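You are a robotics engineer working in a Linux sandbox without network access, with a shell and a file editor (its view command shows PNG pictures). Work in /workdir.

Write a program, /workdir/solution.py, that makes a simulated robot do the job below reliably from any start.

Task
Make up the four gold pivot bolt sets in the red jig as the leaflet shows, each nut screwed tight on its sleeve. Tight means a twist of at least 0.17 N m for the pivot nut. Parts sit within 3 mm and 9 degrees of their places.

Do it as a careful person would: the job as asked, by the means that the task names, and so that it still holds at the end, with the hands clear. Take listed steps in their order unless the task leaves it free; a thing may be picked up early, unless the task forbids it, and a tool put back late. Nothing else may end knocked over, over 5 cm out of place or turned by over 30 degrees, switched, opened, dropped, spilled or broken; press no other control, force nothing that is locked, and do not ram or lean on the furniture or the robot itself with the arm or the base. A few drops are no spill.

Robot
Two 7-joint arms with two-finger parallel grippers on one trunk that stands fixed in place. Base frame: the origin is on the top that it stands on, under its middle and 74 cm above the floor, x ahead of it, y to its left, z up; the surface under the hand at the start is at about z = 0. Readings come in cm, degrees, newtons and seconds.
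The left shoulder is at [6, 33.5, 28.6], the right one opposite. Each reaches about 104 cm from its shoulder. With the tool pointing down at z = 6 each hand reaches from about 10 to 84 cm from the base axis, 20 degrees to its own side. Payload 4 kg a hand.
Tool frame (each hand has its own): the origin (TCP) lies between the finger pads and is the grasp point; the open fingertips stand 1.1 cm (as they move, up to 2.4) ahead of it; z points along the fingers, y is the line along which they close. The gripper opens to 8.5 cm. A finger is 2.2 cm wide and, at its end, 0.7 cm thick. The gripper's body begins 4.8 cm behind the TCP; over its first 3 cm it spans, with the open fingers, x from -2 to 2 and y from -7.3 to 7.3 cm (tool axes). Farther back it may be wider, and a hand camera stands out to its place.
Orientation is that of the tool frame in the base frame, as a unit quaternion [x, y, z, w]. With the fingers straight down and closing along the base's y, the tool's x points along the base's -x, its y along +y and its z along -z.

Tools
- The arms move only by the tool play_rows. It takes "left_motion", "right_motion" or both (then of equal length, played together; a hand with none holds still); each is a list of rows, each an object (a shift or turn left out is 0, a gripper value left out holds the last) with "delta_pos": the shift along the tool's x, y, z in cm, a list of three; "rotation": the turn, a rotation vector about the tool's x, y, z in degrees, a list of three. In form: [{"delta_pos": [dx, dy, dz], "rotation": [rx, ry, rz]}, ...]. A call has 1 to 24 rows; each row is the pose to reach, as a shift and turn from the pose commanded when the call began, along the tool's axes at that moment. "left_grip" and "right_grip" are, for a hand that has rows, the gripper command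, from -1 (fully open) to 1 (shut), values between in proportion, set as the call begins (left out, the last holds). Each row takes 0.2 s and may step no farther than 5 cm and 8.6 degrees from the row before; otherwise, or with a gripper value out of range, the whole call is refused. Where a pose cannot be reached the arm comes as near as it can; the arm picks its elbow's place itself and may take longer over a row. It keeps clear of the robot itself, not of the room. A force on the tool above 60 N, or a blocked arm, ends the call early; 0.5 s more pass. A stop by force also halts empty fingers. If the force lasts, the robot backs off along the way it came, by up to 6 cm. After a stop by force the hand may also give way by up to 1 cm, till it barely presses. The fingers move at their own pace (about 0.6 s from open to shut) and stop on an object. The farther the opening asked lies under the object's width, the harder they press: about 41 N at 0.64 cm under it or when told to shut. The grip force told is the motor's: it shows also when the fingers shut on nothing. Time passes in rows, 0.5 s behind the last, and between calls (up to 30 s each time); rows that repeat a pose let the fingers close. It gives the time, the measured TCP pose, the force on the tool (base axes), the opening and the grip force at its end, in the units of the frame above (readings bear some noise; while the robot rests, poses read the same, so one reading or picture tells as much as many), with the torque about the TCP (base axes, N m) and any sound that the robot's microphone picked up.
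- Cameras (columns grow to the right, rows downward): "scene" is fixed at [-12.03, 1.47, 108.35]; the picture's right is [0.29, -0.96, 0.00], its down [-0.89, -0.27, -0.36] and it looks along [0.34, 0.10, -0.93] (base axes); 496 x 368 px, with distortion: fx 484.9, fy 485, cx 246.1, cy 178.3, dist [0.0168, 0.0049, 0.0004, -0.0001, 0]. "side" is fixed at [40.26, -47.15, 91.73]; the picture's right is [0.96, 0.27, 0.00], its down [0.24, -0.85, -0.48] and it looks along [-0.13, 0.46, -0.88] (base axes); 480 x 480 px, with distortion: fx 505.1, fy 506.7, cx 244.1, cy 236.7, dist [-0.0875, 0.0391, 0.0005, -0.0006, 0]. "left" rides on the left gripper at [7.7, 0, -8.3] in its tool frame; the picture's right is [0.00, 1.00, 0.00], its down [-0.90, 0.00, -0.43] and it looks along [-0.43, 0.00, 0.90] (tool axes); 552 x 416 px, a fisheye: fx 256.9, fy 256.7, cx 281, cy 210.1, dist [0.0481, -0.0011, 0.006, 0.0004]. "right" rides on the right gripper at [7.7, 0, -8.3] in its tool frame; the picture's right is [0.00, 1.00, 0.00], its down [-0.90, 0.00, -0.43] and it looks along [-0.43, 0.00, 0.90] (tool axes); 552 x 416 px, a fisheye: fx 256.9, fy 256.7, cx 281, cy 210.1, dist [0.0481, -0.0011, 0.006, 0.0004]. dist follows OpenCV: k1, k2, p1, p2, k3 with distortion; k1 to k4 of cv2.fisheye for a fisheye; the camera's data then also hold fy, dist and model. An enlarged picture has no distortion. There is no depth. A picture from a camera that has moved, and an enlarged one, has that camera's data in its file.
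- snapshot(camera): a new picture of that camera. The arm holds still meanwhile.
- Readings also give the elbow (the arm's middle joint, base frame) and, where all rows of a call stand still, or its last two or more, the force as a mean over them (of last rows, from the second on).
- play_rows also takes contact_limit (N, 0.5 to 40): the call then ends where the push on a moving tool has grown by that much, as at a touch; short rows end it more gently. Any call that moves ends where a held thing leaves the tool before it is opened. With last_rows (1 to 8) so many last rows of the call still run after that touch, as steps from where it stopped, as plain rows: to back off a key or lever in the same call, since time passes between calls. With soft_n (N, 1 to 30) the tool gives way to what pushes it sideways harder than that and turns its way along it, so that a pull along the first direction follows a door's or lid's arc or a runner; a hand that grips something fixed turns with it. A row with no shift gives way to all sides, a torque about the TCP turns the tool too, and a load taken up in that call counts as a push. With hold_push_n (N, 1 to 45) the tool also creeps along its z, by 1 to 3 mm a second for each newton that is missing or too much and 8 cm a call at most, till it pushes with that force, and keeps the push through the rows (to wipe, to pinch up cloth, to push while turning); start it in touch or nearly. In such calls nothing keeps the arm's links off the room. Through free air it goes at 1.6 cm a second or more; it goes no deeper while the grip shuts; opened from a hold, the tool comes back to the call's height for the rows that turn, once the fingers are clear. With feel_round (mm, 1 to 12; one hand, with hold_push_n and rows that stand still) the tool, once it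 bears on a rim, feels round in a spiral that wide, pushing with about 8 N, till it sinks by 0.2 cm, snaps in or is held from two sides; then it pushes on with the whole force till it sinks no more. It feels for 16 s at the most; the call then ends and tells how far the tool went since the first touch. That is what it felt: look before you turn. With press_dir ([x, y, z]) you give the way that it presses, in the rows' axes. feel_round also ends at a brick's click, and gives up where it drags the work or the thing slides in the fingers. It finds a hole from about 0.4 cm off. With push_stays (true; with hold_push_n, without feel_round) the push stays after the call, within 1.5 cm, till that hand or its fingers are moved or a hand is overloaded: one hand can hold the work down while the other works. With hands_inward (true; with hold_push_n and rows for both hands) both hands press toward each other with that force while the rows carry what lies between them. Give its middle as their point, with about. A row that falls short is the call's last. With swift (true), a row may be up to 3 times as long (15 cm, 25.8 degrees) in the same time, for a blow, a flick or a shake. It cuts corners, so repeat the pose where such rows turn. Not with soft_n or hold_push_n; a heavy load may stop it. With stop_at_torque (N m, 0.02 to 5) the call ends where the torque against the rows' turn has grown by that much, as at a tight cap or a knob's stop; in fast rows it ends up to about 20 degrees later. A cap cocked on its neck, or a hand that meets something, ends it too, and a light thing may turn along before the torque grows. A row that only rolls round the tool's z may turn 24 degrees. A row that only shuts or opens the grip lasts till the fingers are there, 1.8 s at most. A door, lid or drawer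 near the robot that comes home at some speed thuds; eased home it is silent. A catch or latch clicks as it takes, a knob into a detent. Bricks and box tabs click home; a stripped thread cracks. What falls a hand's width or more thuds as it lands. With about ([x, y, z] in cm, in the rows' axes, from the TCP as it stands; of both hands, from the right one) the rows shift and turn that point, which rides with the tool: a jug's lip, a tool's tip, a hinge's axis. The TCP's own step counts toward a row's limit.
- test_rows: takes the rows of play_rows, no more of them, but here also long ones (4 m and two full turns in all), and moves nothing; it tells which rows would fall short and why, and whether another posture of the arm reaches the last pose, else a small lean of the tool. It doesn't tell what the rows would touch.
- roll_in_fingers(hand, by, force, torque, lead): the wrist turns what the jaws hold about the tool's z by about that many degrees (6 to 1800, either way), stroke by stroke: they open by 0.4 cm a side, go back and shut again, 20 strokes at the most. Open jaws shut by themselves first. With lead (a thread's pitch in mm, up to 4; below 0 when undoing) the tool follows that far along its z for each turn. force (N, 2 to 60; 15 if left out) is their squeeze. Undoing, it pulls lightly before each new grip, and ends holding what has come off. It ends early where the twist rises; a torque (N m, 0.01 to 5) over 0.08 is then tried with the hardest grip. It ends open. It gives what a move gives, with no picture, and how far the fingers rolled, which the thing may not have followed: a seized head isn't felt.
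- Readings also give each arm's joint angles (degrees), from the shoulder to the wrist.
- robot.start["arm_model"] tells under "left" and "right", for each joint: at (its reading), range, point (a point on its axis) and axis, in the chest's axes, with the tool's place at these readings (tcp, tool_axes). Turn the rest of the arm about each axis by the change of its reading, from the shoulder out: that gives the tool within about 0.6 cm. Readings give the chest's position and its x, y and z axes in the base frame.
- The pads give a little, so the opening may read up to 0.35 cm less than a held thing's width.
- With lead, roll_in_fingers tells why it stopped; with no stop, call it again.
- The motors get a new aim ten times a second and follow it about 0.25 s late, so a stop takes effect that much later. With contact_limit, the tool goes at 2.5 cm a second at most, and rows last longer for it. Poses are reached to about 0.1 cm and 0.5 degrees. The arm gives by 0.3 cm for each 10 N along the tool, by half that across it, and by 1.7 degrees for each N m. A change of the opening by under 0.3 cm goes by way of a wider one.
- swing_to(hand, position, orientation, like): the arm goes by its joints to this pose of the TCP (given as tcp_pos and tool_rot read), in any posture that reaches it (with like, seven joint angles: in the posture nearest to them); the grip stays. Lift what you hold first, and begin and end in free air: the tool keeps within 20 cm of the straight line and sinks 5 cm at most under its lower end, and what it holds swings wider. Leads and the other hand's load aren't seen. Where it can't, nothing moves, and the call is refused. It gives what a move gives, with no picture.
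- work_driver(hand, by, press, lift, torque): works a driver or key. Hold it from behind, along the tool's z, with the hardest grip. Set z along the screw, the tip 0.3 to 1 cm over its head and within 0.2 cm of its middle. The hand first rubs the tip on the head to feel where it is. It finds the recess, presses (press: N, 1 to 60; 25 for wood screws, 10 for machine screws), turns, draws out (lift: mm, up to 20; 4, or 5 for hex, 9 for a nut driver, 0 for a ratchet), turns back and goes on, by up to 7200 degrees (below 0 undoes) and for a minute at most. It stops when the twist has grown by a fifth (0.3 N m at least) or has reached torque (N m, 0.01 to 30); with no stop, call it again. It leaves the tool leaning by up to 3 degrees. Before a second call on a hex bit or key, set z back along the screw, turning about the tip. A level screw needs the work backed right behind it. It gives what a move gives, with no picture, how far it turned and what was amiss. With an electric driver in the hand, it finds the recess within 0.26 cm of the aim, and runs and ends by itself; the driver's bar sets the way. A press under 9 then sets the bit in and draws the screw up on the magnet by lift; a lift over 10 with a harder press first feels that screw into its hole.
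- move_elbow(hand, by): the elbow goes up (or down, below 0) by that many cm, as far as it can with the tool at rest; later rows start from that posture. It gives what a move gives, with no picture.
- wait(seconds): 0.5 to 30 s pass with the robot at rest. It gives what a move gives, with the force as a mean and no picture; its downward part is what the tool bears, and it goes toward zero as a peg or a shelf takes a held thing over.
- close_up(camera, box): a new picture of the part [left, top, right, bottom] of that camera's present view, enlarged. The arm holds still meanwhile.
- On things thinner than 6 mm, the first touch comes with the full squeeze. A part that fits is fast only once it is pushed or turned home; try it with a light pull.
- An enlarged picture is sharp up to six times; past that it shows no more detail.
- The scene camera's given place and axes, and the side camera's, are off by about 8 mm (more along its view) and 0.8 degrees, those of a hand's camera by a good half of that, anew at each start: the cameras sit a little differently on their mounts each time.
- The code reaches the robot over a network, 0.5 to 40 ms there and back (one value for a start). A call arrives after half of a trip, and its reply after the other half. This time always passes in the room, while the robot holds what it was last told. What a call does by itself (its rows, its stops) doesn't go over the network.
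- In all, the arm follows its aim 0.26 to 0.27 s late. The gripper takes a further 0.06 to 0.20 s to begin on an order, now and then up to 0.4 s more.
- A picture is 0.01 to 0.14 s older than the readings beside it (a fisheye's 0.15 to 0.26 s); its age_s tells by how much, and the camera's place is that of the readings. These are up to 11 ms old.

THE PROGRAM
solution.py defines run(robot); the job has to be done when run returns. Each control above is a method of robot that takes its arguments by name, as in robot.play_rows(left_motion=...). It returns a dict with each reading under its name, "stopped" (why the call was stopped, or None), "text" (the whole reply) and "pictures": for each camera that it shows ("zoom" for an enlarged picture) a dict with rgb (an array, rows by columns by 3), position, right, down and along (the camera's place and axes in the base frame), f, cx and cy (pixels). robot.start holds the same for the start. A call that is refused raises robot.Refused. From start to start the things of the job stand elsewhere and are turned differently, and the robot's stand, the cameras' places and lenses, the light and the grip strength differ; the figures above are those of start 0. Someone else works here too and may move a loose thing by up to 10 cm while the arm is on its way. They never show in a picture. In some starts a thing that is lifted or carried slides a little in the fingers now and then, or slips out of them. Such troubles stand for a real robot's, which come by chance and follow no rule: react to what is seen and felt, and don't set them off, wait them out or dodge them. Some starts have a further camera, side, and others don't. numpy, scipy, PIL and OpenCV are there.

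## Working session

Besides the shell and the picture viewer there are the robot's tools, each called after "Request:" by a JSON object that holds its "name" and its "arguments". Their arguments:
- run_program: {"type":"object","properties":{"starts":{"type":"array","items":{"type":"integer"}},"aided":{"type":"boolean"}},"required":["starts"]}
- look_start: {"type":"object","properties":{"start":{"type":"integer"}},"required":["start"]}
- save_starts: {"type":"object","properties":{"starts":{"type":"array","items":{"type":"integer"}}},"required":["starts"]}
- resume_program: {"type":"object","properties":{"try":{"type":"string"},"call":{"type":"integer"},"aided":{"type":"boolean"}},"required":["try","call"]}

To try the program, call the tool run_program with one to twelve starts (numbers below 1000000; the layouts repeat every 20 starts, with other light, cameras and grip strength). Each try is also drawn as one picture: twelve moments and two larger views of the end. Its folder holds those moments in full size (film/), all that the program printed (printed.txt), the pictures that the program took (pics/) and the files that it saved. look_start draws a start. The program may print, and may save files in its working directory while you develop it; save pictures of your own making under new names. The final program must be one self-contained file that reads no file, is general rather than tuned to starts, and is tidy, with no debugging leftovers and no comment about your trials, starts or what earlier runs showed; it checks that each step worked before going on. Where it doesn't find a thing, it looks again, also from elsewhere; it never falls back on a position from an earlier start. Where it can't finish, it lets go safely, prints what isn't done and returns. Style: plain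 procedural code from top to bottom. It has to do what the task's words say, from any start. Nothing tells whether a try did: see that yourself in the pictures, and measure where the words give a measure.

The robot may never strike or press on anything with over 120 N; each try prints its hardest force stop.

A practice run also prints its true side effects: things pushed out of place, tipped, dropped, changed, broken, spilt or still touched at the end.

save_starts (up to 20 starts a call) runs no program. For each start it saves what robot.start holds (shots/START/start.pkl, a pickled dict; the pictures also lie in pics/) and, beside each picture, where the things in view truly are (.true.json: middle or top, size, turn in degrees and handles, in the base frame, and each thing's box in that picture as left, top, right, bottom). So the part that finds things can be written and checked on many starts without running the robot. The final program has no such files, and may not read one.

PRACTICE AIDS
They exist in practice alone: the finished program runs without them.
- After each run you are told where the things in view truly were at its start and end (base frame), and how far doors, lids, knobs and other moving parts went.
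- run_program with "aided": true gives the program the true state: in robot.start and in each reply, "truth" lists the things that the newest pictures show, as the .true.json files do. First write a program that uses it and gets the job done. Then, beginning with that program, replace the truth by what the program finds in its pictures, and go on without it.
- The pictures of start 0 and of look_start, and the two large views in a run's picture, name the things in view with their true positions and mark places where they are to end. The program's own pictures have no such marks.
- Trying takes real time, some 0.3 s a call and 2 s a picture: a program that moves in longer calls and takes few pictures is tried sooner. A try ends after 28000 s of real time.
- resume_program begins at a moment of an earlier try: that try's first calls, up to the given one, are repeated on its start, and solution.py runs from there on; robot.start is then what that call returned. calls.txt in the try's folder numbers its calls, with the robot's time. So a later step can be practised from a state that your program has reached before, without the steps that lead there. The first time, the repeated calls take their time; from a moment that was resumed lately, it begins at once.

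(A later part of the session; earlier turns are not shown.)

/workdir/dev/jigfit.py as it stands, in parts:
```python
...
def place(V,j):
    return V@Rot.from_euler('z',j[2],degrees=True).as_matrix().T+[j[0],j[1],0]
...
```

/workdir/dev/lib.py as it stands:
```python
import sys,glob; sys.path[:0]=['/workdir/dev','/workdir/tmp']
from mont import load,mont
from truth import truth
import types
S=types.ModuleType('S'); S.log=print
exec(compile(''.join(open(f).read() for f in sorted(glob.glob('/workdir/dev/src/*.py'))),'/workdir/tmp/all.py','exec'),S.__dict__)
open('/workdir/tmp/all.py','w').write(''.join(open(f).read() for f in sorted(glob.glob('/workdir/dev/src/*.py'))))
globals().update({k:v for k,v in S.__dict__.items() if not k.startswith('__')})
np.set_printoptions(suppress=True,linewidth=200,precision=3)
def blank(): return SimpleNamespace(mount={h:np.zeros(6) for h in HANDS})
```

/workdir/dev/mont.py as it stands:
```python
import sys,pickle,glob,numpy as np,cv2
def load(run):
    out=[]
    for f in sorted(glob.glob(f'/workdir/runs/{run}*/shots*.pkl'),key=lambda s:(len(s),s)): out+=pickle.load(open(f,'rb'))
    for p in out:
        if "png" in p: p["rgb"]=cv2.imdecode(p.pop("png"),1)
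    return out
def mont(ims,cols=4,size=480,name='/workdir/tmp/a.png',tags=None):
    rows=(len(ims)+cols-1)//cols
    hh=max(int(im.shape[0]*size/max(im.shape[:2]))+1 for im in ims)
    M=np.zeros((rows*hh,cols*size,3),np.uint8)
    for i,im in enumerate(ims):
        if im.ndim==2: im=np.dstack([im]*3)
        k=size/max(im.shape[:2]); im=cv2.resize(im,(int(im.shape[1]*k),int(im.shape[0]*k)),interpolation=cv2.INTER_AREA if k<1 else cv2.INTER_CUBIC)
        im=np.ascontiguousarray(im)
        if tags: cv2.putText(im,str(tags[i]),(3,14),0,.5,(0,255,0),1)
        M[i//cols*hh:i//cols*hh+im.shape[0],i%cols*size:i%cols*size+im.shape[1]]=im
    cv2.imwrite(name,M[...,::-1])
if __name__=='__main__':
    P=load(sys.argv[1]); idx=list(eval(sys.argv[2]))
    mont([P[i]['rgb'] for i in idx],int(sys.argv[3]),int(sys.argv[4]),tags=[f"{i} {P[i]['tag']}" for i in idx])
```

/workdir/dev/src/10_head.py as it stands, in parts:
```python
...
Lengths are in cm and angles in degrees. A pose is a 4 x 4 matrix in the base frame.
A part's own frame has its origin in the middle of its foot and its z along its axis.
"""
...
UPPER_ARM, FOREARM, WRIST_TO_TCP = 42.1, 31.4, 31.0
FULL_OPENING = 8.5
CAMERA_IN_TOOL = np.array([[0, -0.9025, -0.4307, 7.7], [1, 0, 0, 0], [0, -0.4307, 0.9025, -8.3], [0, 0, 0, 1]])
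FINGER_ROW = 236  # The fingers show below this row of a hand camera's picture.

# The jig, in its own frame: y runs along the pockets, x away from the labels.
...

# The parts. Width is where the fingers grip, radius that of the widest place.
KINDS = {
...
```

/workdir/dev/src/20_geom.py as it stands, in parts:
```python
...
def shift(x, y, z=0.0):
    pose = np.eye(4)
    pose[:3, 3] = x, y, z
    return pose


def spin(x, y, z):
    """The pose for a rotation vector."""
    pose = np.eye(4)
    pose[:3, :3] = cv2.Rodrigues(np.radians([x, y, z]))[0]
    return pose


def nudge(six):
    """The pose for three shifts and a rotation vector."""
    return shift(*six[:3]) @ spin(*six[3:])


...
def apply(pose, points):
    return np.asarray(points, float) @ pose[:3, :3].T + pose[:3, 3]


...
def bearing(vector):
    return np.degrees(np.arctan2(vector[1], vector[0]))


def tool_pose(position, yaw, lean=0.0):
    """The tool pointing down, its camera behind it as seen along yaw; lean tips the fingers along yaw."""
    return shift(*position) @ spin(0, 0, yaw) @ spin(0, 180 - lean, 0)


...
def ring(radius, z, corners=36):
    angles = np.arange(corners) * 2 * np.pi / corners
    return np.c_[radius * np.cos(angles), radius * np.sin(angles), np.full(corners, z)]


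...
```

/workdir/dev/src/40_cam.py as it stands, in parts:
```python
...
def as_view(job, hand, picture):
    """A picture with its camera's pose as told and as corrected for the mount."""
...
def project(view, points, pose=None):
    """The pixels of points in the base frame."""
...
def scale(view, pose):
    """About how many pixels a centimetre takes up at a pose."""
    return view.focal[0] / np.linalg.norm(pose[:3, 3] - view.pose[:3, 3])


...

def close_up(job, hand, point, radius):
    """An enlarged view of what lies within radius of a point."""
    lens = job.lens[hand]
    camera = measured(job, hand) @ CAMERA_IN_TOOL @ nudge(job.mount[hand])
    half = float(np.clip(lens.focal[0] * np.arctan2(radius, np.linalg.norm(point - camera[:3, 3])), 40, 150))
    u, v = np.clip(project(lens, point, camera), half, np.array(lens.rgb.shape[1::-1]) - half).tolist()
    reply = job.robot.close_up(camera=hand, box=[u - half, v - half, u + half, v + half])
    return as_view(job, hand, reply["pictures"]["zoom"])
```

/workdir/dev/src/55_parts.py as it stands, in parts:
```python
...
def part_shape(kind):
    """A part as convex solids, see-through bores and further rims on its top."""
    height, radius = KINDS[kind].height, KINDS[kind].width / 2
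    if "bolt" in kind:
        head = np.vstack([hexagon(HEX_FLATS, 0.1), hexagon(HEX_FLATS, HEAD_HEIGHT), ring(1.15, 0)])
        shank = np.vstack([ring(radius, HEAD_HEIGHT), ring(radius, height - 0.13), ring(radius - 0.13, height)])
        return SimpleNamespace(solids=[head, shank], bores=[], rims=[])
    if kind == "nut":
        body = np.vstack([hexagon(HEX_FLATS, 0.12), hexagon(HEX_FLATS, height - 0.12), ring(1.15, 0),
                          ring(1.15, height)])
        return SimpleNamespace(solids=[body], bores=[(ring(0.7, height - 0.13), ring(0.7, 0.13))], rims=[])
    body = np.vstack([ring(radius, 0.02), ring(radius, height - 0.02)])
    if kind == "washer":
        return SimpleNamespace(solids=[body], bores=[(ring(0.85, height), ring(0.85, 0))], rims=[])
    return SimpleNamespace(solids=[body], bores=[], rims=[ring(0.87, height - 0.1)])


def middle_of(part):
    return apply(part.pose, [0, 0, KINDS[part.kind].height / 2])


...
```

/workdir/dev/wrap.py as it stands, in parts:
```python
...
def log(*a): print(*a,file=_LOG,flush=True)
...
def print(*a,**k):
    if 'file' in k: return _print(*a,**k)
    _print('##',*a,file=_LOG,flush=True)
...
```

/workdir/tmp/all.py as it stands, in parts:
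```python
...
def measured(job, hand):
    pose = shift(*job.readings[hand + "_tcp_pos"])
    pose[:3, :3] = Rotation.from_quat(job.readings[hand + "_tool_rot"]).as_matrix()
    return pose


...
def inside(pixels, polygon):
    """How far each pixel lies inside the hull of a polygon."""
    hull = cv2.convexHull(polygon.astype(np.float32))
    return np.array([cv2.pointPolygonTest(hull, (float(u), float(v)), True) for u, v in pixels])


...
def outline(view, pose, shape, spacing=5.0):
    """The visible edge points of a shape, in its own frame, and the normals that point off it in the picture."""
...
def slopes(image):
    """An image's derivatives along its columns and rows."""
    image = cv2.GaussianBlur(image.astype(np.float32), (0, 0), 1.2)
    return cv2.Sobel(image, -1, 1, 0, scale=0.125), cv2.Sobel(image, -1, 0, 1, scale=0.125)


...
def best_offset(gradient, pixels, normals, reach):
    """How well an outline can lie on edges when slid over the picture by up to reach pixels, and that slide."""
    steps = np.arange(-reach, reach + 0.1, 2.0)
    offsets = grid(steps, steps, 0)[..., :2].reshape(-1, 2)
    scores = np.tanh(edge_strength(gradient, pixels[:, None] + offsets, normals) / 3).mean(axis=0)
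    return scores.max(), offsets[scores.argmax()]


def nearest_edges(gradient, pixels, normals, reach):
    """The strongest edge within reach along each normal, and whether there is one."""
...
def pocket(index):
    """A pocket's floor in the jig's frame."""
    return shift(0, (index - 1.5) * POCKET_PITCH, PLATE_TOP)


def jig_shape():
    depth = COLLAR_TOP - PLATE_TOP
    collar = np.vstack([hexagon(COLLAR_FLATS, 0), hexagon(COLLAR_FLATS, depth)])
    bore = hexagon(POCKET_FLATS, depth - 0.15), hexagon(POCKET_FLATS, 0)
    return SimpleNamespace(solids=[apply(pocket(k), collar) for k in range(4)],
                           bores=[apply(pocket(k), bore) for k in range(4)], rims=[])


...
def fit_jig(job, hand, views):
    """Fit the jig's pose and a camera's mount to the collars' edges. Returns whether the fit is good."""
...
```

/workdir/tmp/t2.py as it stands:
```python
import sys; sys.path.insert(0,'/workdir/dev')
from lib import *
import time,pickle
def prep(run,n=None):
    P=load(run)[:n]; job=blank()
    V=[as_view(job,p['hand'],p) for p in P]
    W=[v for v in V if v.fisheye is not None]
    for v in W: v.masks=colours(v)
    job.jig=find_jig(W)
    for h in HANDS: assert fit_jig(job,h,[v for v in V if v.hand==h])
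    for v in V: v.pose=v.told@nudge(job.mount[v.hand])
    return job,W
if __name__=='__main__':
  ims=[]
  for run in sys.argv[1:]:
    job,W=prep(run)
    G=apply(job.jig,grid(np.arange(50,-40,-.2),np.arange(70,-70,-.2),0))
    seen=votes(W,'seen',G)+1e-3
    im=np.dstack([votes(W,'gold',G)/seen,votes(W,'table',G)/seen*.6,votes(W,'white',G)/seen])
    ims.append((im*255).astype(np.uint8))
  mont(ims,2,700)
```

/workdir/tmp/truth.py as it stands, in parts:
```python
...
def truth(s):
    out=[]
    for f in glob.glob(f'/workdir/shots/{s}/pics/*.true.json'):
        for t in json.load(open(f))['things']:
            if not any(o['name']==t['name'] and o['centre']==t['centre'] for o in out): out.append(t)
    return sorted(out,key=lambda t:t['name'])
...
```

View /workdir/tmp/a.png

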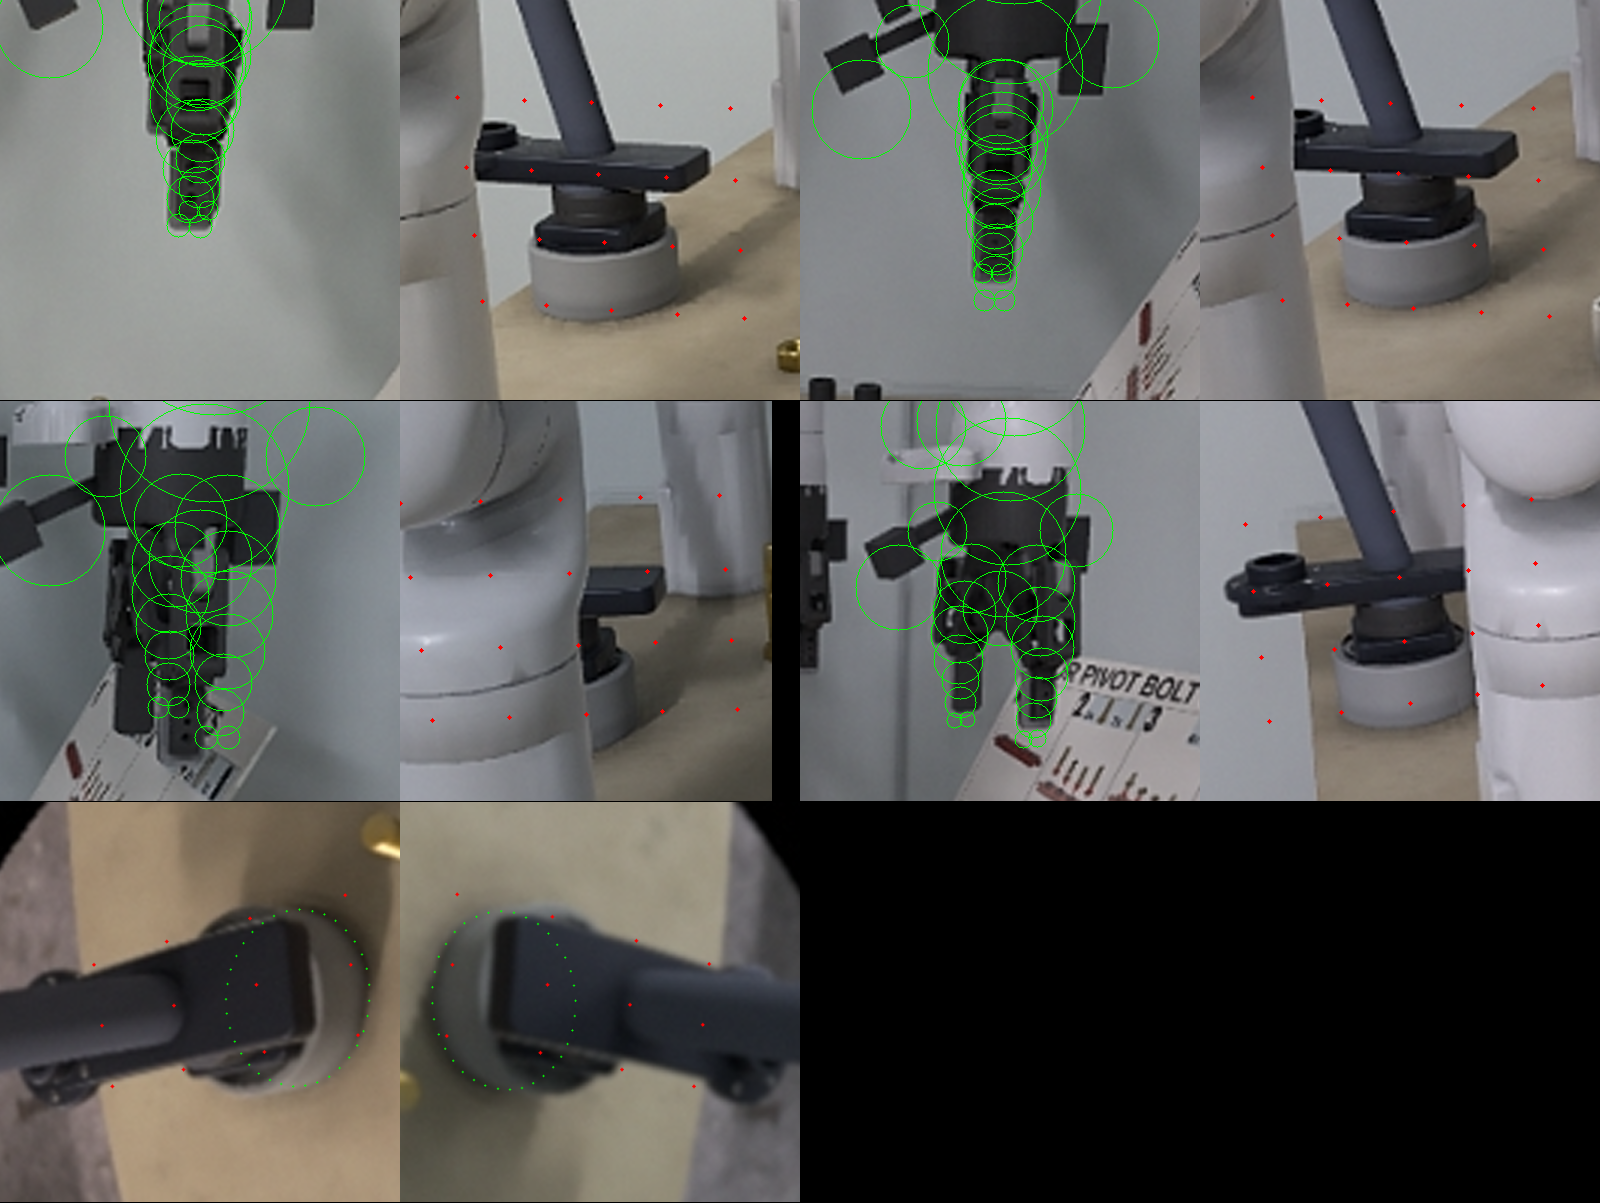

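```bash
cd /workdir && python3 - <<'EOF'
import re
p='dev/src/10_head.py'; s=open(p).read()
a=s.index('# The parts.'); 
s=s[:a]+'''# The parts. The fingers take a part at its pinch height, where it has its width; radius is that of its widest place.
KINDS = {
    "long bolt": SimpleNamespace(colour="gold", height=9.0, pinch=6.3, width=1.6, radius=1.39),
    "short bolt": SimpleNamespace(colour="gold", height=6.5, pinch=4.0, width=1.6, radius=1.39),
    "washer": SimpleNamespace(colour="gold", height=0.3, pinch=0.25, width=3.0, radius=1.5),
    "black sleeve": SimpleNamespace(colour="dark", height=6.4, pinch=4.0, width=2.6, radius=1.3),
    "white sleeve": SimpleNamespace(colour="white", height=3.9, pinch=1.9, width=2.6, radius=1.3),
    "nut": SimpleNamespace(colour="gold", height=1.3, pinch=0.85, width=2.4, radius=1.39),
}
HEX_FLATS, HEAD_HEIGHT = 2.4, 1.0
PEG_SHOULDER = 2.6  # The washers wait at this height on their rack.
THREAD_PITCH = 2.0  # mm
TIGHTENING_TORQUE = 0.3  # N m

# The leaflet's steps, each with the part for every pocket.
STEPS = (
    ("long bolt", "short bolt", "short bolt", "long bolt"),
    ("washer",) * 4,
    ("black sleeve", "white sleeve", "white sleeve", "black sleeve"),
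    ("nut",) * 4,
)
LEAFLET_WIDTH, LEAFLET_HEIGHT, LEAFLET_LEAN, LEAFLET_DEPTH = 42.5, 31.0, 30.0, 19.5

CLEAR_HEIGHT = 11.3  # Whatever is above this passes over every part.
PARK = {"left": (33, 35, 45, 180, 0), "right": (22, -57, 45, 125, 0)}
PARK_JOINTS = {"left": [-4, -5, 0, 85, 0, 100, 4], "right": [-56, -3, 0, 83, 0, 100, 1]}


class Setback(Exception):
    """A step did not come out as it should."""


'''
s=s.replace('''FULL_OPENING = 8.5
''','''FULL_OPENING = 8.5
FINGERTIP, PINCH_DEPTH, FINGER_HALF_WIDTH = 2.35, 1.7, 1.1  # The first two lie ahead of the TCP.
SPARE_OPENING = 1.5  # The fingers come to a part and leave it this much wider than it.
''')
s=s.replace("A part's own frame","A stance is a pose of a tool given as x, y, z, yaw and lean.\nA part's own frame")
open(p,'w').write(s)

p='dev/src/20_geom.py'; s=open(p).read()
s=s.replace('''def tool_pose(position, yaw, lean=0.0):
    """The tool pointing down, its camera behind it as seen along yaw; lean tips the fingers along yaw."""
    return shift(*position) @ spin(0, 0, yaw) @ spin(0, 180 - lean, 0)
''','''def tool_pose(stance):
    """The tool pointing down, its camera behind it as seen along yaw; lean tips the fingers along yaw."""
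    return shift(*stance[:3]) @ spin(0, 0, stance[3]) @ spin(0, 180 - stance[4], 0)


def at_height(stance, z):
    return np.r_[stance[:2], z, stance[3:]]
''')
open(p,'w').write(s)

p='dev/src/40_cam.py'; s=open(p).read()
a=s.index('def close_up')
s=s[:a]+'''def close_up(job, hand, points, margin):
    """An enlarged view of some points and of what lies within margin of them."""
    lens = job.lens[hand]
    camera = measured(job, hand) @ CAMERA_IN_TOOL @ nudge(job.mount[hand])
    pixels = np.vstack([project(lens, point + ring(margin, 0, 4) @ camera[:3, :3].T, camera) for point in points])
    half = float(np.clip(np.ptp(pixels, axis=0).max() / 2, 46, 150))
    middle = (pixels.min(axis=0) + pixels.max(axis=0)) / 2
    u, v = np.clip(middle, half, np.array(lens.rgb.shape[1::-1]) - half).tolist()
    reply = job.robot.close_up(camera=hand, box=[u - half, v - half, u + half, v + half])
    return as_view(job, hand, reply["pictures"]["zoom"])


'''
open(p,'w').write(s)
EOF
cat > dev/src/57_fit.py <<'EOF'
# ---------------------------------------------------------------- a close look at one part

def fit_part(view, part, leeway, axes=np.eye(4), covers=()):
    """Fit a part's pose to its edges in a close view. Returns the pose and the share of its outline found.

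    Leeway is how far off it may be: three shifts and three turns along the axes given, and a turn about its own axis.
    Covers are the corners of convex bodies that stand in front of it.
    """
    gradient = slopes(view.rgb * 110 / view.rgb.mean())
    frame = shift(*(middle_of(part) - axes[:3, 3])) @ axes
    leeway, size = np.array(leeway) + 1e-6, scale(view, frame)

    def pose_at(values):
        return frame @ nudge(values[:6]) @ np.linalg.inv(frame) @ part.pose @ spin(0, 0, values[6])

    def edges_at(values):
        points, normals = outline(view, pose_at(values), part.shape, 0.1 * size)
        pixels = project(view, apply(pose_at(values), points))
        shown = np.all([inside(pixels, project(view, cover)) < -2 for cover in covers] + [pixels[:, 0] > 0], axis=0)
        return points[shown], pixels[shown], normals[shown]

    def misfit(shares, points, pixels, normals):
        errors = ((project(view, apply(pose_at(shares * leeway), points)) - pixels) * normals).sum(axis=1)
        return np.r_[errors / (0.02 * size), 3 * shares]

    def lay_on(values, slide):
        points, pixels, normals = edges_at(values)
        if len(points) < 20:
            return 0, values
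        score, offset = best_offset(gradient, pixels, normals, slide * size)
        return score, least_squares(misfit, values / leeway, args=(points, pixels + offset, normals)).x * leeway

    values = np.zeros(7)
    for slide, step in ((leeway[:3].max() + 0.1, 15), (0.1, 4)):
        turns = np.arange(-(leeway[6] // step), leeway[6] // step + 1) * step
        score, values = max((lay_on(np.r_[values[:6], turn], slide) for turn in turns), key=lambda laid: laid[0])
    for reach in (0.1, 0.07, 0.05):
        points, pixels, normals = edges_at(values)
        if len(points) < 20:
            return part.pose, 0.0
        pixels, found = nearest_edges(gradient, pixels, normals, max(reach * size, 2.5))
        edges = points[found], pixels[found], normals[found]
        values = least_squares(misfit, values / leeway, args=edges, loss="soft_l1").x * leeway
    share = (np.abs(misfit(values / leeway, *edges)[:-7]) < 2).sum() / len(points)
    _drawn(view, edges_at(values)[1], found, f"{part.kind} {share:.2f} {score:.2f}")  # DEV
    log("  fit", part.kind, values.round(2), f"share {share:.2f} score {score:.2f}")  # DEV
    return pose_at(values), share


def finger_corners(tool, width):
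    """The corners of each finger's last link in the base frame."""
    corners = [[x, width / 2 + y, z] for x in (-FINGER_HALF_WIDTH, FINGER_HALF_WIDTH) for y in (0, 1.4)
               for z in (FINGERTIP, -3)]
    return [apply(tool, np.array(corners) * [1, side, 1]) for side in (-1, 1)]


EOF
python3 - <<'EOF'
p='/workdir/dev/src/55_parts.py'; s=open(p).read()
s=s.replace('''        return SimpleNamespace(solids=[head, shank], bores=[], rims=[])''','''        return SimpleNamespace(solids=[head, shank], bores=[], rims=[ring(radius - 0.13, height)])''')
s=s.replace('''def middle_of(part):''','''def new_part(kind, pose):
    return SimpleNamespace(kind=kind, shape=part_shape(kind), pose=pose, score=1.0)


def middle_of(part):''')
open(p,'w').write(s)
p='/workdir/dev/lib.py'; s=open(p).read()
s+='''
DR=[]
def _drawn(view,px,found,tag):
    im=np.ascontiguousarray(view.rgb.astype(np.uint8))
    for u in px: cv2.circle(im,tuple((u*16).round().astype(int).tolist()),16,(0,255,0),-1,cv2.LINE_AA,4)
    cv2.putText(im,tag,(3,25),0,.9,(0,255,255),2); DR.append(im)
S._drawn=_drawn
'''
open(p,'w').write(s)
EOF
cat > tmp/t5.py <<'EOF'
from t2 import *
P=load('003'); job=blank(); V=[as_view(job,'right',p) for p in P]
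job.jig=shift(29,11); fit_jig(job,'right',V[:16])
T=truth(0)
for i,kind,xy in [(16,'short bolt',(34,15)),(17,'short bolt',(34,15)),(18,'nut',(18,0)),(19,'nut',(18,0)),(20,'washer',(30,-14)),(21,'washer',(30,-14)),(22,'white sleeve',(47,-28)),(23,'white sleeve',(47,-28)),(19,'washer',(18,0)),(23,'nut',(47,-28)),(17,'long bolt',(34,15))]:
    v=as_view(job,'right',P[i]); t0=time.time()
    pose,q=fit_part(v,new_part(kind,shift(*xy,2.6*(kind=='washer'))),(1.2,1.2,0,0,0,0,30*(kind in('nut','short bolt','long bolt'))))
    t=min(T,key=lambda t:np.hypot(*(np.array(t['centre'][:2])-xy)))
    print(pose[:2,3]-t['centre'][:2],round(bearing(pose[:,0]),1),{k:t[k] for k in t if 'yaw' in k or 'turn' in k},round(time.time()-t0,1))
P=load('005')
for i,kind,z in [(0,'short bolt',5.5),(1,'short bolt',5.5),(3,'washer',1.95),(4,'washer',1.95),(7,'white sleeve',4),(8,'white sleeve',4),(10,'nut',2.6),(11,'nut',2.6)]:
    v=as_view(job,'right',P[i]); tool=shift(*P[i]['tcp'][0]); tool[:3,:3]=P[i]['tcp'][1]
    pose,q=fit_part(v,new_part(kind,tool@shift(0,0,z)@spin(0,180,0)),(.5,.1,.5,0,8,0,12*('bolt' in kind)),tool,finger_corners(tool,P[i]['width']))
mont(DR[1:8:2]+DR[11:],4,480)
EOF
cd tmp && python3 t5.py
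```

```text
fit_jig right [-0.103  0.149  3.301  0.802  0.072 -0.39   0.857  0.834 -3.427] 0.5976430976430976
  fit short bolt [  0.29   0.42  -0.    -0.     0.     0.   -11.47] share 0.60 score 0.90
[-0.007  0.221] -11.5 {'yaw': -52.0} 0.9
  fit short bolt [  0.21   0.71  -0.    -0.     0.    -0.   -18.87] share 0.61 score 0.91
[-0.092  0.509] -18.9 {'yaw': -52.0} 0.8
  fit nut [  0.27   0.37  -0.     0.    -0.     0.   -11.34] share 0.56 score 0.84
[0.068 0.171] -11.3 {'yaw': -165.0} 0.6
  fit nut [  0.2    0.79  -0.    -0.     0.     0.   -10.68] share 0.78 score 0.94
[0.002 0.586] -10.7 {'yaw': -165.0} 0.5
  fit washer [ 0.35  0.13 -0.    0.   -0.    0.    0.  ] share 0.71 score 1.00
[0.054 0.132] 0.0 {'yaw': -99.0} 0.2
  fit washer [ 0.08  0.66 -0.   -0.   -0.   -0.   -0.  ] share 0.70 score 0.99
[-0.217  0.663] -0.0 {'yaw': -99.0} 0.2
  fit white sleeve [ 0.17  0.34 -0.    0.   -0.    0.    0.  ] share 0.69 score 0.82
[-0.025  0.139] 0.0 {'yaw': -70.0} 0.2
  fit white sleeve [ 0.17  0.84 -0.   -0.   -0.   -0.   -0.  ] share 0.54 score 0.91
[-0.029  0.645] -0.0 {'yaw': -70.0} 0.2
  fit washer [-0.3   0.79 -0.   -0.    0.    0.    0.  ] share 0.39 score 0.55
[-0.499  0.594] 0.0 {'yaw': -165.0} 0.1
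  fit nut [ 0.17  0.83  0.   -0.   -0.   -0.   17.76] share 0.32 score 0.57
[-0.035  0.633] 17.8 {'yaw': -70.0} 0.5
  fit long bolt [-1.25  0.89 -0.   -0.    0.   -0.   24.12] share 0.38 score 0.47
[-1.547  0.685] 24.1 {'yaw': -52.0} 1.0
  fit short bolt [-0.38  0.43  0.19  0.   -0.26 -0.    0.99] share 0.54 score 0.62
  fit short bolt [ 0.57  0.58 -0.3  -0.   -0.8   0.    7.67] share 0.70 score 0.83
  fit washer [-0.46  0.7   0.52  0.   -2.7   0.   -0.  ] share 0.94 score 0.75
  fit washer [-0.46  0.7   0.45  0.   -2.33  0.   -0.  ] share 0.97 score 0.63
  fit white sleeve [ 0.12  0.67 -0.17  0.   -1.59 -0.   -0.  ] share 0.70 score 0.59
  fit white sleeve [ 0.11  0.7  -0.19  0.   -1.48 -0.    0.  ] share 0.78 score 0.64
  fit nut [-0.26  0.68  0.37  0.   -1.45  0.   -0.  ] share 0.87 score 0.72
  fit nut [ 0.63  0.6  -0.11 -0.    2.12  0.   -0.  ] share 0.49 score 0.58
```

View /workdir/tmp/a.png

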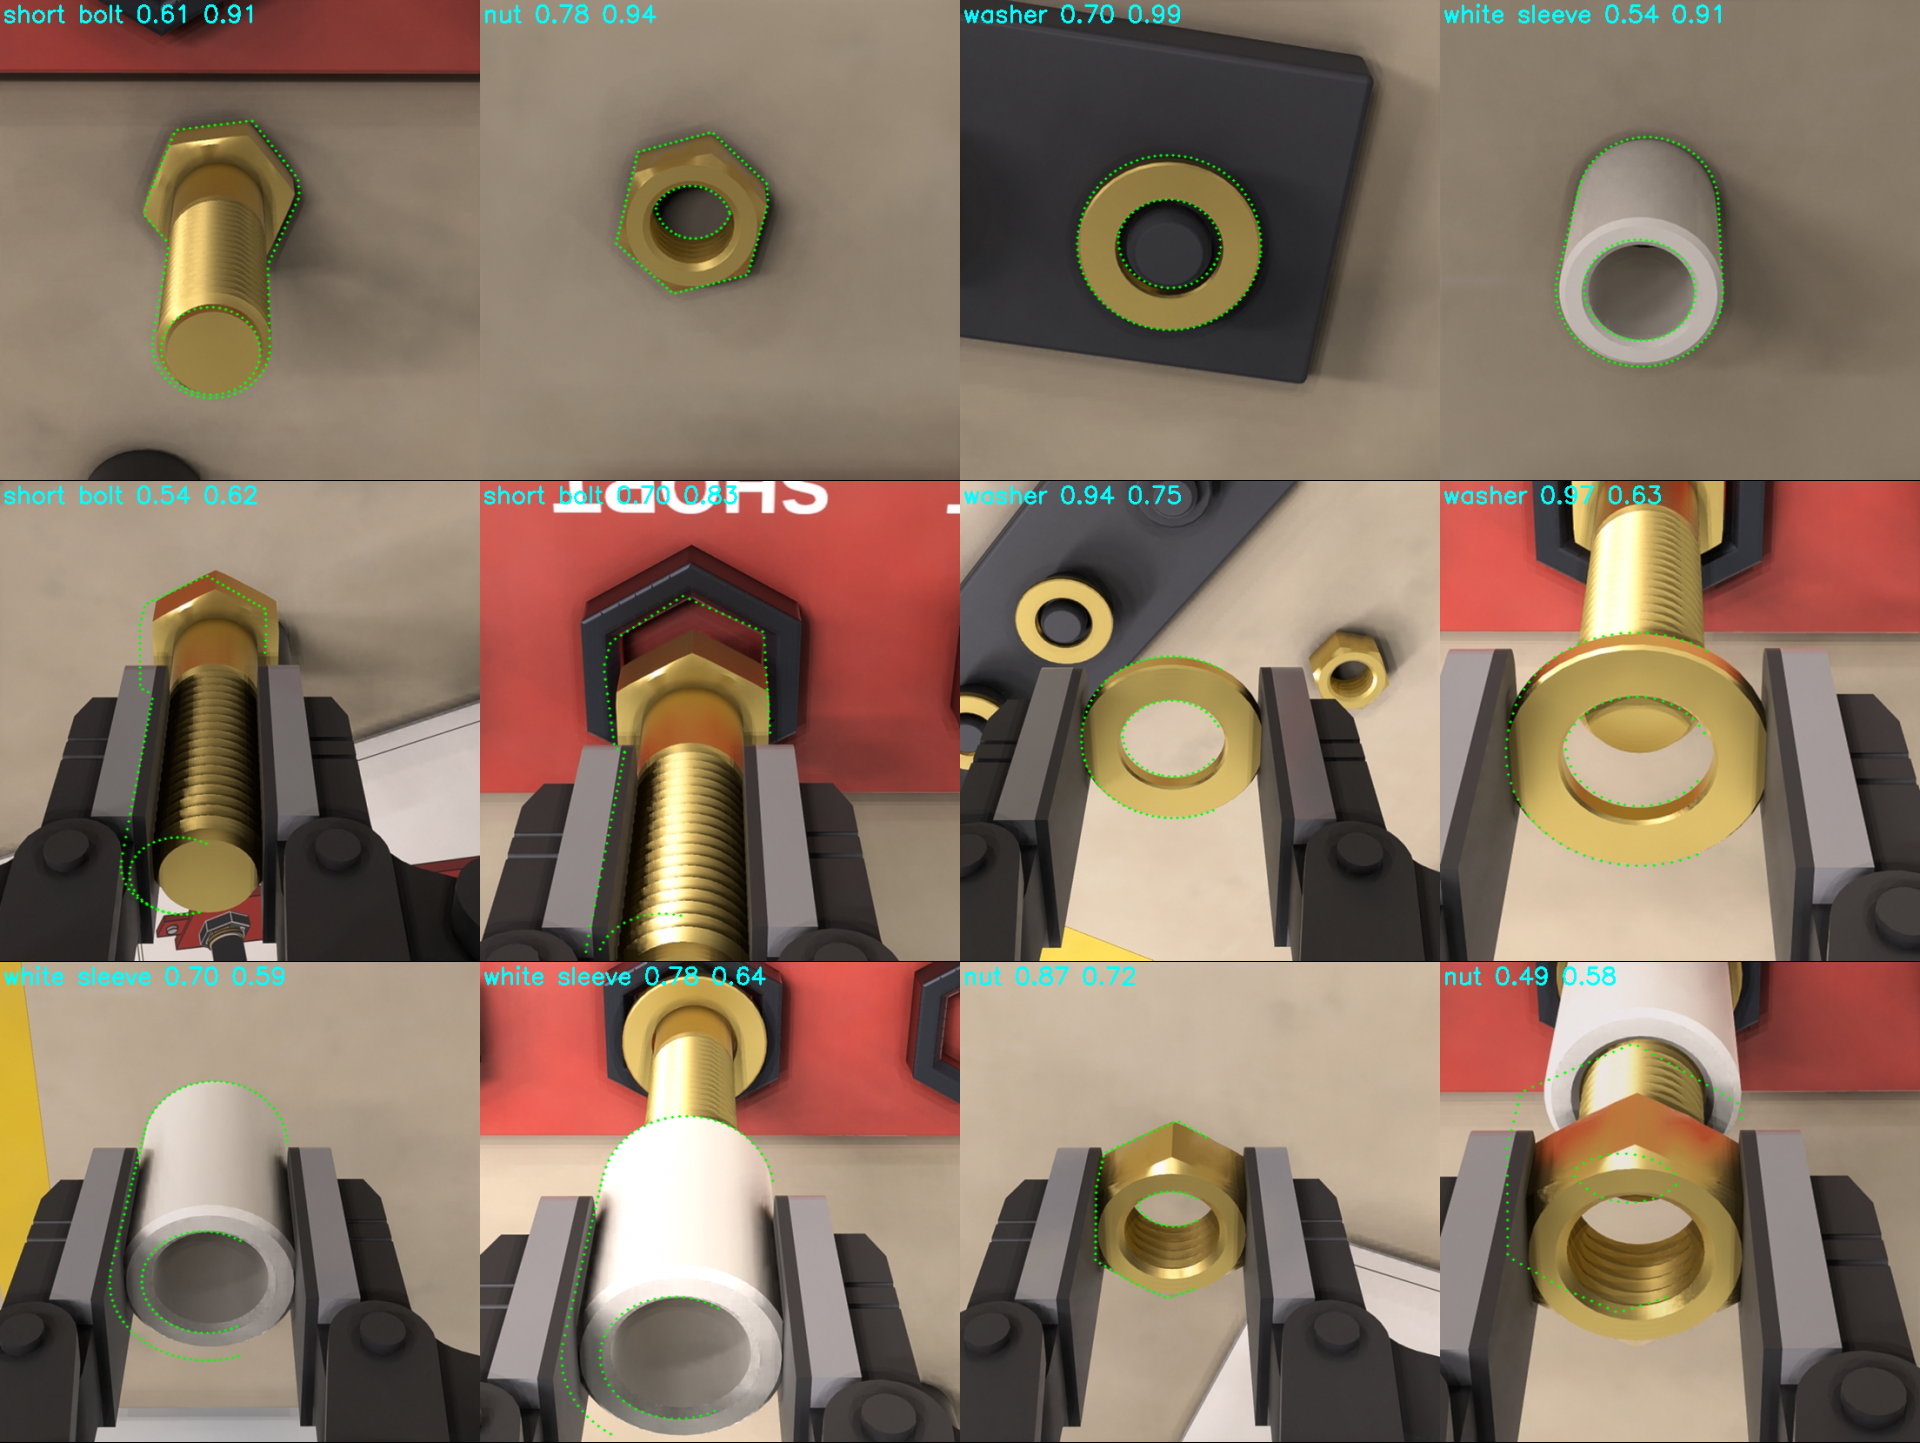

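```bash
cd /workdir/tmp && cat ../dev/ba.py | head -50; python3 -c "
import numpy as np; print(np.load('cal0.npy').round(3),np.load('cal0b.npy').round(3))"
cat > t6.py <<'EOF'
from t2 import *
for run,n in (('003',16),('004',None)):
    P=load(run)[:n]; job=blank(); V=[as_view(job,'right',p) for p in P]
    print([(p['hand'],p['tag'],p.get('model')) for p in P][:4],len(P))
    job.jig=shift(29,11); fit_jig(job,'right',V); fit_jig(job,'right',V)
    ims=[]
    for v in V[:8]:
        v.pose=v.told@nudge(job.mount['right'])
        pts,n_=outline(v,job.jig,jig_shape(),4); S._drawn(v,project(v,apply(job.jig,pts)),None,'')
mont(DR[:8],4,480)
EOF
python3 t6.py
```

```text
import sys; sys.path.insert(0,'/workdir/dev')
from mont import *
from scipy.spatial.transform import Rotation as Rot
from scipy.optimize import least_squares
np.set_printoptions(suppress=True,linewidth=200)
Z=load('004')
def cam(p,x):
    x=x[:6] if p['hand']=='right' else x[6:12]
    C=np.array([p['right'],p['down'],p['along']]).T
    return p['position']+C@x[:3], C@Rot.from_rotvec(x[3:6],degrees=True).as_matrix()
def proj(p,x,X):
    c,C=cam(p,x); q=(X-c)@C
    return q[...,:2]/q[...,2:]*p['f']+[p['cx'],p['cy']]
def back(p,x,uv,z):
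    c,C=cam(p,x); d=np.c_[(uv-[p['cx'],p['cy']])/p['f'],np.ones(len(uv))]@C.T
    return c+d*((z-c[2])/d[:,2])[:,None]
res=.03
gx,gy=np.meshgrid(np.arange(36,22,-res),np.arange(26,-10,-res),indexing='ij')
def ortho(p,x,z):
    uv=proj(p,x,np.dstack([gx,gy,gx*0+z])).astype(np.float32)
    return cv2.remap(p['rgb'],uv[...,0],uv[...,1],cv2.INTER_CUBIC),uv
if __name__=='__main__':
  x=np.zeros(12); z=.8
  for it in range(3):
    O=[ortho(p,x,z) for p in Z]
    G=[o[0][...,1].astype(np.float32) for o in O]
    obs=[];a=0
    im=O[a][0].astype(float); red=(im[...,0]>1.8*im[...,1])&(im[...,0]>60)
    redf=cv2.blur(red.astype(np.float32),(61,61))
    m=((redf>.55)&(im[...,2]>170)).astype(np.uint8)
    pts=cv2.goodFeaturesToTrack(G[a],16,.1,35,mask=m)[:,0].astype(int)
    X0=np.array([[gx[v,u],gy[v,u]] for u,v in pts])
    for b in range(len(Z)):
        ks=[];uvs=[]
        for k,(u,v) in enumerate(pts):
            r=70 if it==0 else 8; hw,hh=(60,18) if it==0 else (25,18)
            T=G[a][v-hh:v+hh+1,u-hw:u+hw+1]; W=G[b][v-hh-r:v+hh+r+1,u-hw-r:u+hw+r+1]
            c=cv2.matchTemplate(W,T,cv2.TM_CCOEFF_NORMED); j,i=np.unravel_index(c.argmax(),c.shape)
            if c.max()<(.8 if it==0 else .95) or not(0<i<c.shape[1]-1 and 0<j<c.shape[0]-1): continue
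            di=.5*(c[j,i-1]-c[j,i+1])/(c[j,i-1]-2*c[j,i]+c[j,i+1]); dj=.5*(c[j-1,i]-c[j+1,i])/(c[j-1,i]-2*c[j,i]+c[j+1,i])
            Xb=np.array([gx[v,u],gy[v,u],z])-res*np.array([j+dj-r,i+di-r,0])
            ks.append(k); uvs.append(proj(Z[b],x,Xb))
        obs.append((ks,np.array(uvs)))
    def g(v):
        X=v[13:].reshape(-1,2)
        return [back(Z[b],v,uv,v[12])[:,:2]-X[ks] for b,(ks,uv) in enumerate(obs)]
    s=least_squares(lambda v:np.concatenate(g(v)).ravel(),np.r_[x,z,X0.ravel()],loss='soft_l1',f_scale=.02); x,z=s.x[:12],s.x[12]
    print(s.x[:13].round(3),np.abs(s.fun).mean())
  for b,e in enumerate(g(s.x)): print(b,len(e),e.mean(0).round(3),e.std(0).round(3))
  np.save('tmp/cal0.npy',s.x[:13])
[ 0.389 -0.107 -0.7   -0.002  0.287  0.117  0.036  0.047 -0.429  0.098
 -0.4   -0.2    0.924] [ 4.0600e-01 -5.2000e-02 -6.6600e-01  1.4200e-01  2.4400e-01  1.0700e-01
  7.5000e-02  5.1000e-02 -4.1900e-01  1.1100e-01 -5.0600e-01 -2.0700e-01
  2.9021e+01  1.1033e+01 -1.9000e-02  6.6100e+00  3.6770e+00  2.5440e+00
  8.1400e-01  1.7380e+00 -4.2210e+00  2.9740e+00  1.3202e+01  0.0000e+00]
[('right', 'jig', 'fisheye'), ('right', 'jig', None), ('right', 'jig', 'fisheye'), ('right', 'jig', None)] 16
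fit_jig right [-0.103  0.149  3.301  0.802  0.072 -0.39   0.857  0.834 -3.427] 0.5976430976430976
fit_jig right [ 0.014 -0.008 -0.197  0.897  0.106 -0.457  0.878  0.551 -3.335] 0.5972740851381628
[('right', 'jig', None), ('right', 'jig', None), ('right', 'jig', None), ('right', 'jig', None)] 24
fit_jig right [-0.302  0.091 -0.664 -0.163 -0.377 -0.268 -0.028  0.46   0.985] 0.36882696852842395
fit_jig right [-0.302  0.091 -0.664 -0.163 -0.377 -0.268 -0.028  0.46   0.985] 0.36882696852842395
```

View /workdir/tmp/a.png

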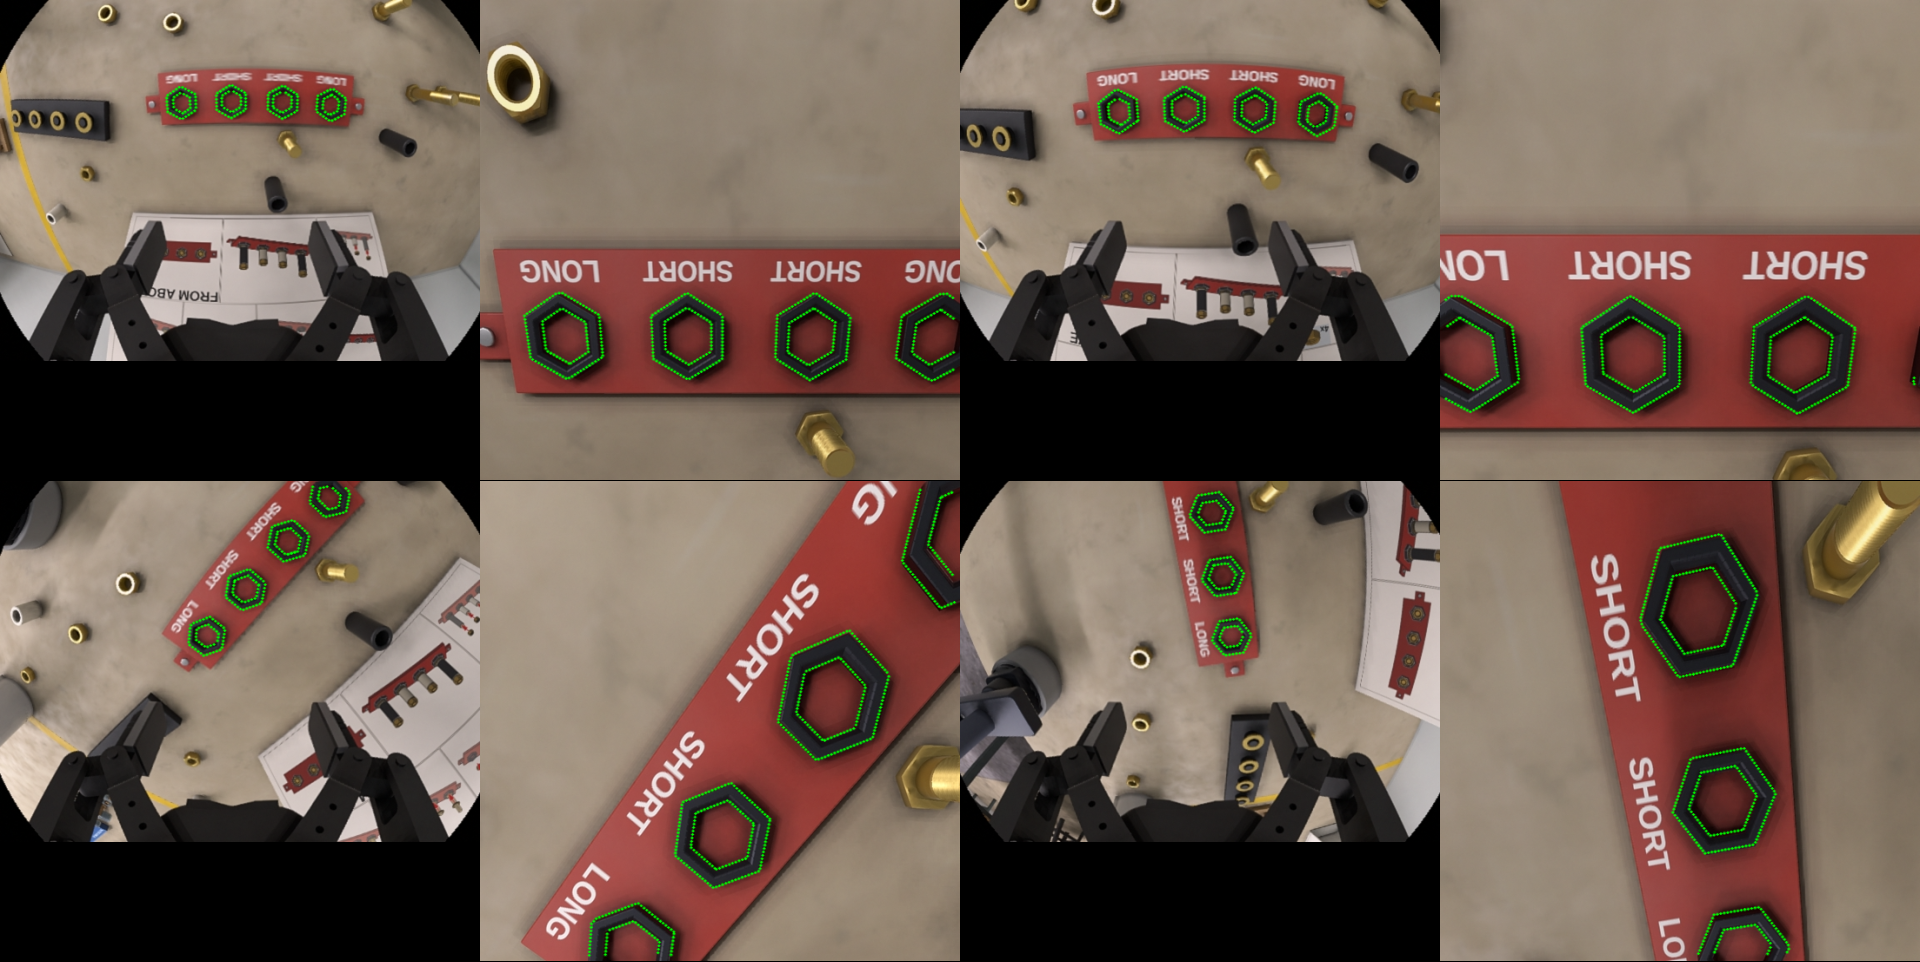

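```bash
cd /workdir/tmp && sed -i "s/^job.jig=shift(29,11); fit_jig.*/job.mount['right']=np.load('cal0b.npy')[:6]/" t5.py && python3 t5.py
```

```text
  fit short bolt [  0.25   0.31   0.     0.    -0.    -0.   -22.27] share 0.95 score 0.94
[-0.053  0.11 ] -22.3 {'yaw': -52.0} 0.8
  fit short bolt [  0.32   0.14  -0.     0.     0.     0.   -22.4 ] share 0.73 score 0.90
[ 0.021 -0.061] -22.4 {'yaw': -52.0} 0.7
  fit nut [  0.27   0.32  -0.     0.    -0.     0.   -14.79] share 0.53 score 0.80
[0.075 0.118] -14.8 {'yaw': -165.0} 0.6
  fit nut [  0.32   0.26  -0.     0.    -0.    -0.   -14.53] share 0.84 score 0.93
[0.123 0.057] -14.5 {'yaw': -165.0} 0.5
  fit washer [ 0.34  0.05  0.    0.   -0.   -0.   -0.  ] share 0.71 score 1.00
[0.035 0.049] -0.0 {'yaw': -99.0} 0.2
  fit washer [ 0.22  0.11 -0.   -0.    0.    0.    0.  ] share 0.72 score 0.98
[-0.079  0.109] 0.0 {'yaw': -99.0} 0.1
  fit white sleeve [ 0.16  0.26 -0.    0.    0.    0.    0.  ] share 0.88 score 0.94
[-0.044  0.064] 0.0 {'yaw': -70.0} 0.2
  fit white sleeve [ 0.27  0.28 -0.    0.   -0.    0.    0.  ] share 0.78 score 0.96
[0.073 0.08 ] 0.0 {'yaw': -70.0} 0.1
  fit washer [-0.21  0.25 -0.   -0.    0.   -0.   -0.  ] share 0.47 score 0.59
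[-0.411  0.047] -0.0 {'yaw': -165.0} 0.1
  fit nut [ 1.36  0.47  0.    0.   -0.   -0.    3.79] share 0.42 score 0.58
[1.164 0.271] 3.8 {'yaw': -70.0} 0.5
  fit long bolt [-1.14  0.32 -0.   -0.    0.   -0.   17.82] share 0.38 score 0.49
[-1.437  0.119] 17.8 {'yaw': -52.0} 0.9
  fit short bolt [-0.31  0.03  0.07  0.    1.27 -0.    0.19] share 0.96 score 0.88
  fit short bolt [-0.17  0.02  0.    0.   -0.97 -0.    0.54] share 0.95 score 0.94
  fit washer [-0.18  0.01  0.   -0.   -1.07 -0.    0.  ] share 0.97 score 1.00
  fit washer [-0.21  0.01 -0.03  0.   -1.14  0.    0.  ] share 0.99 score 0.95
  fit white sleeve [-0.2   0.01  0.27  0.    0.75  0.    0.  ] share 0.93 score 0.72
  fit white sleeve [-0.19  0.03  0.22  0.    0.81 -0.   -0.  ] share 0.92 score 0.81
  fit nut [-0.11 -0.    0.03  0.   -2.15 -0.   -0.  ] share 0.96 score 0.96
  fit nut [-0.1   0.04  0.04 -0.   -2.    0.    0.  ] share 0.96 score 0.93
```

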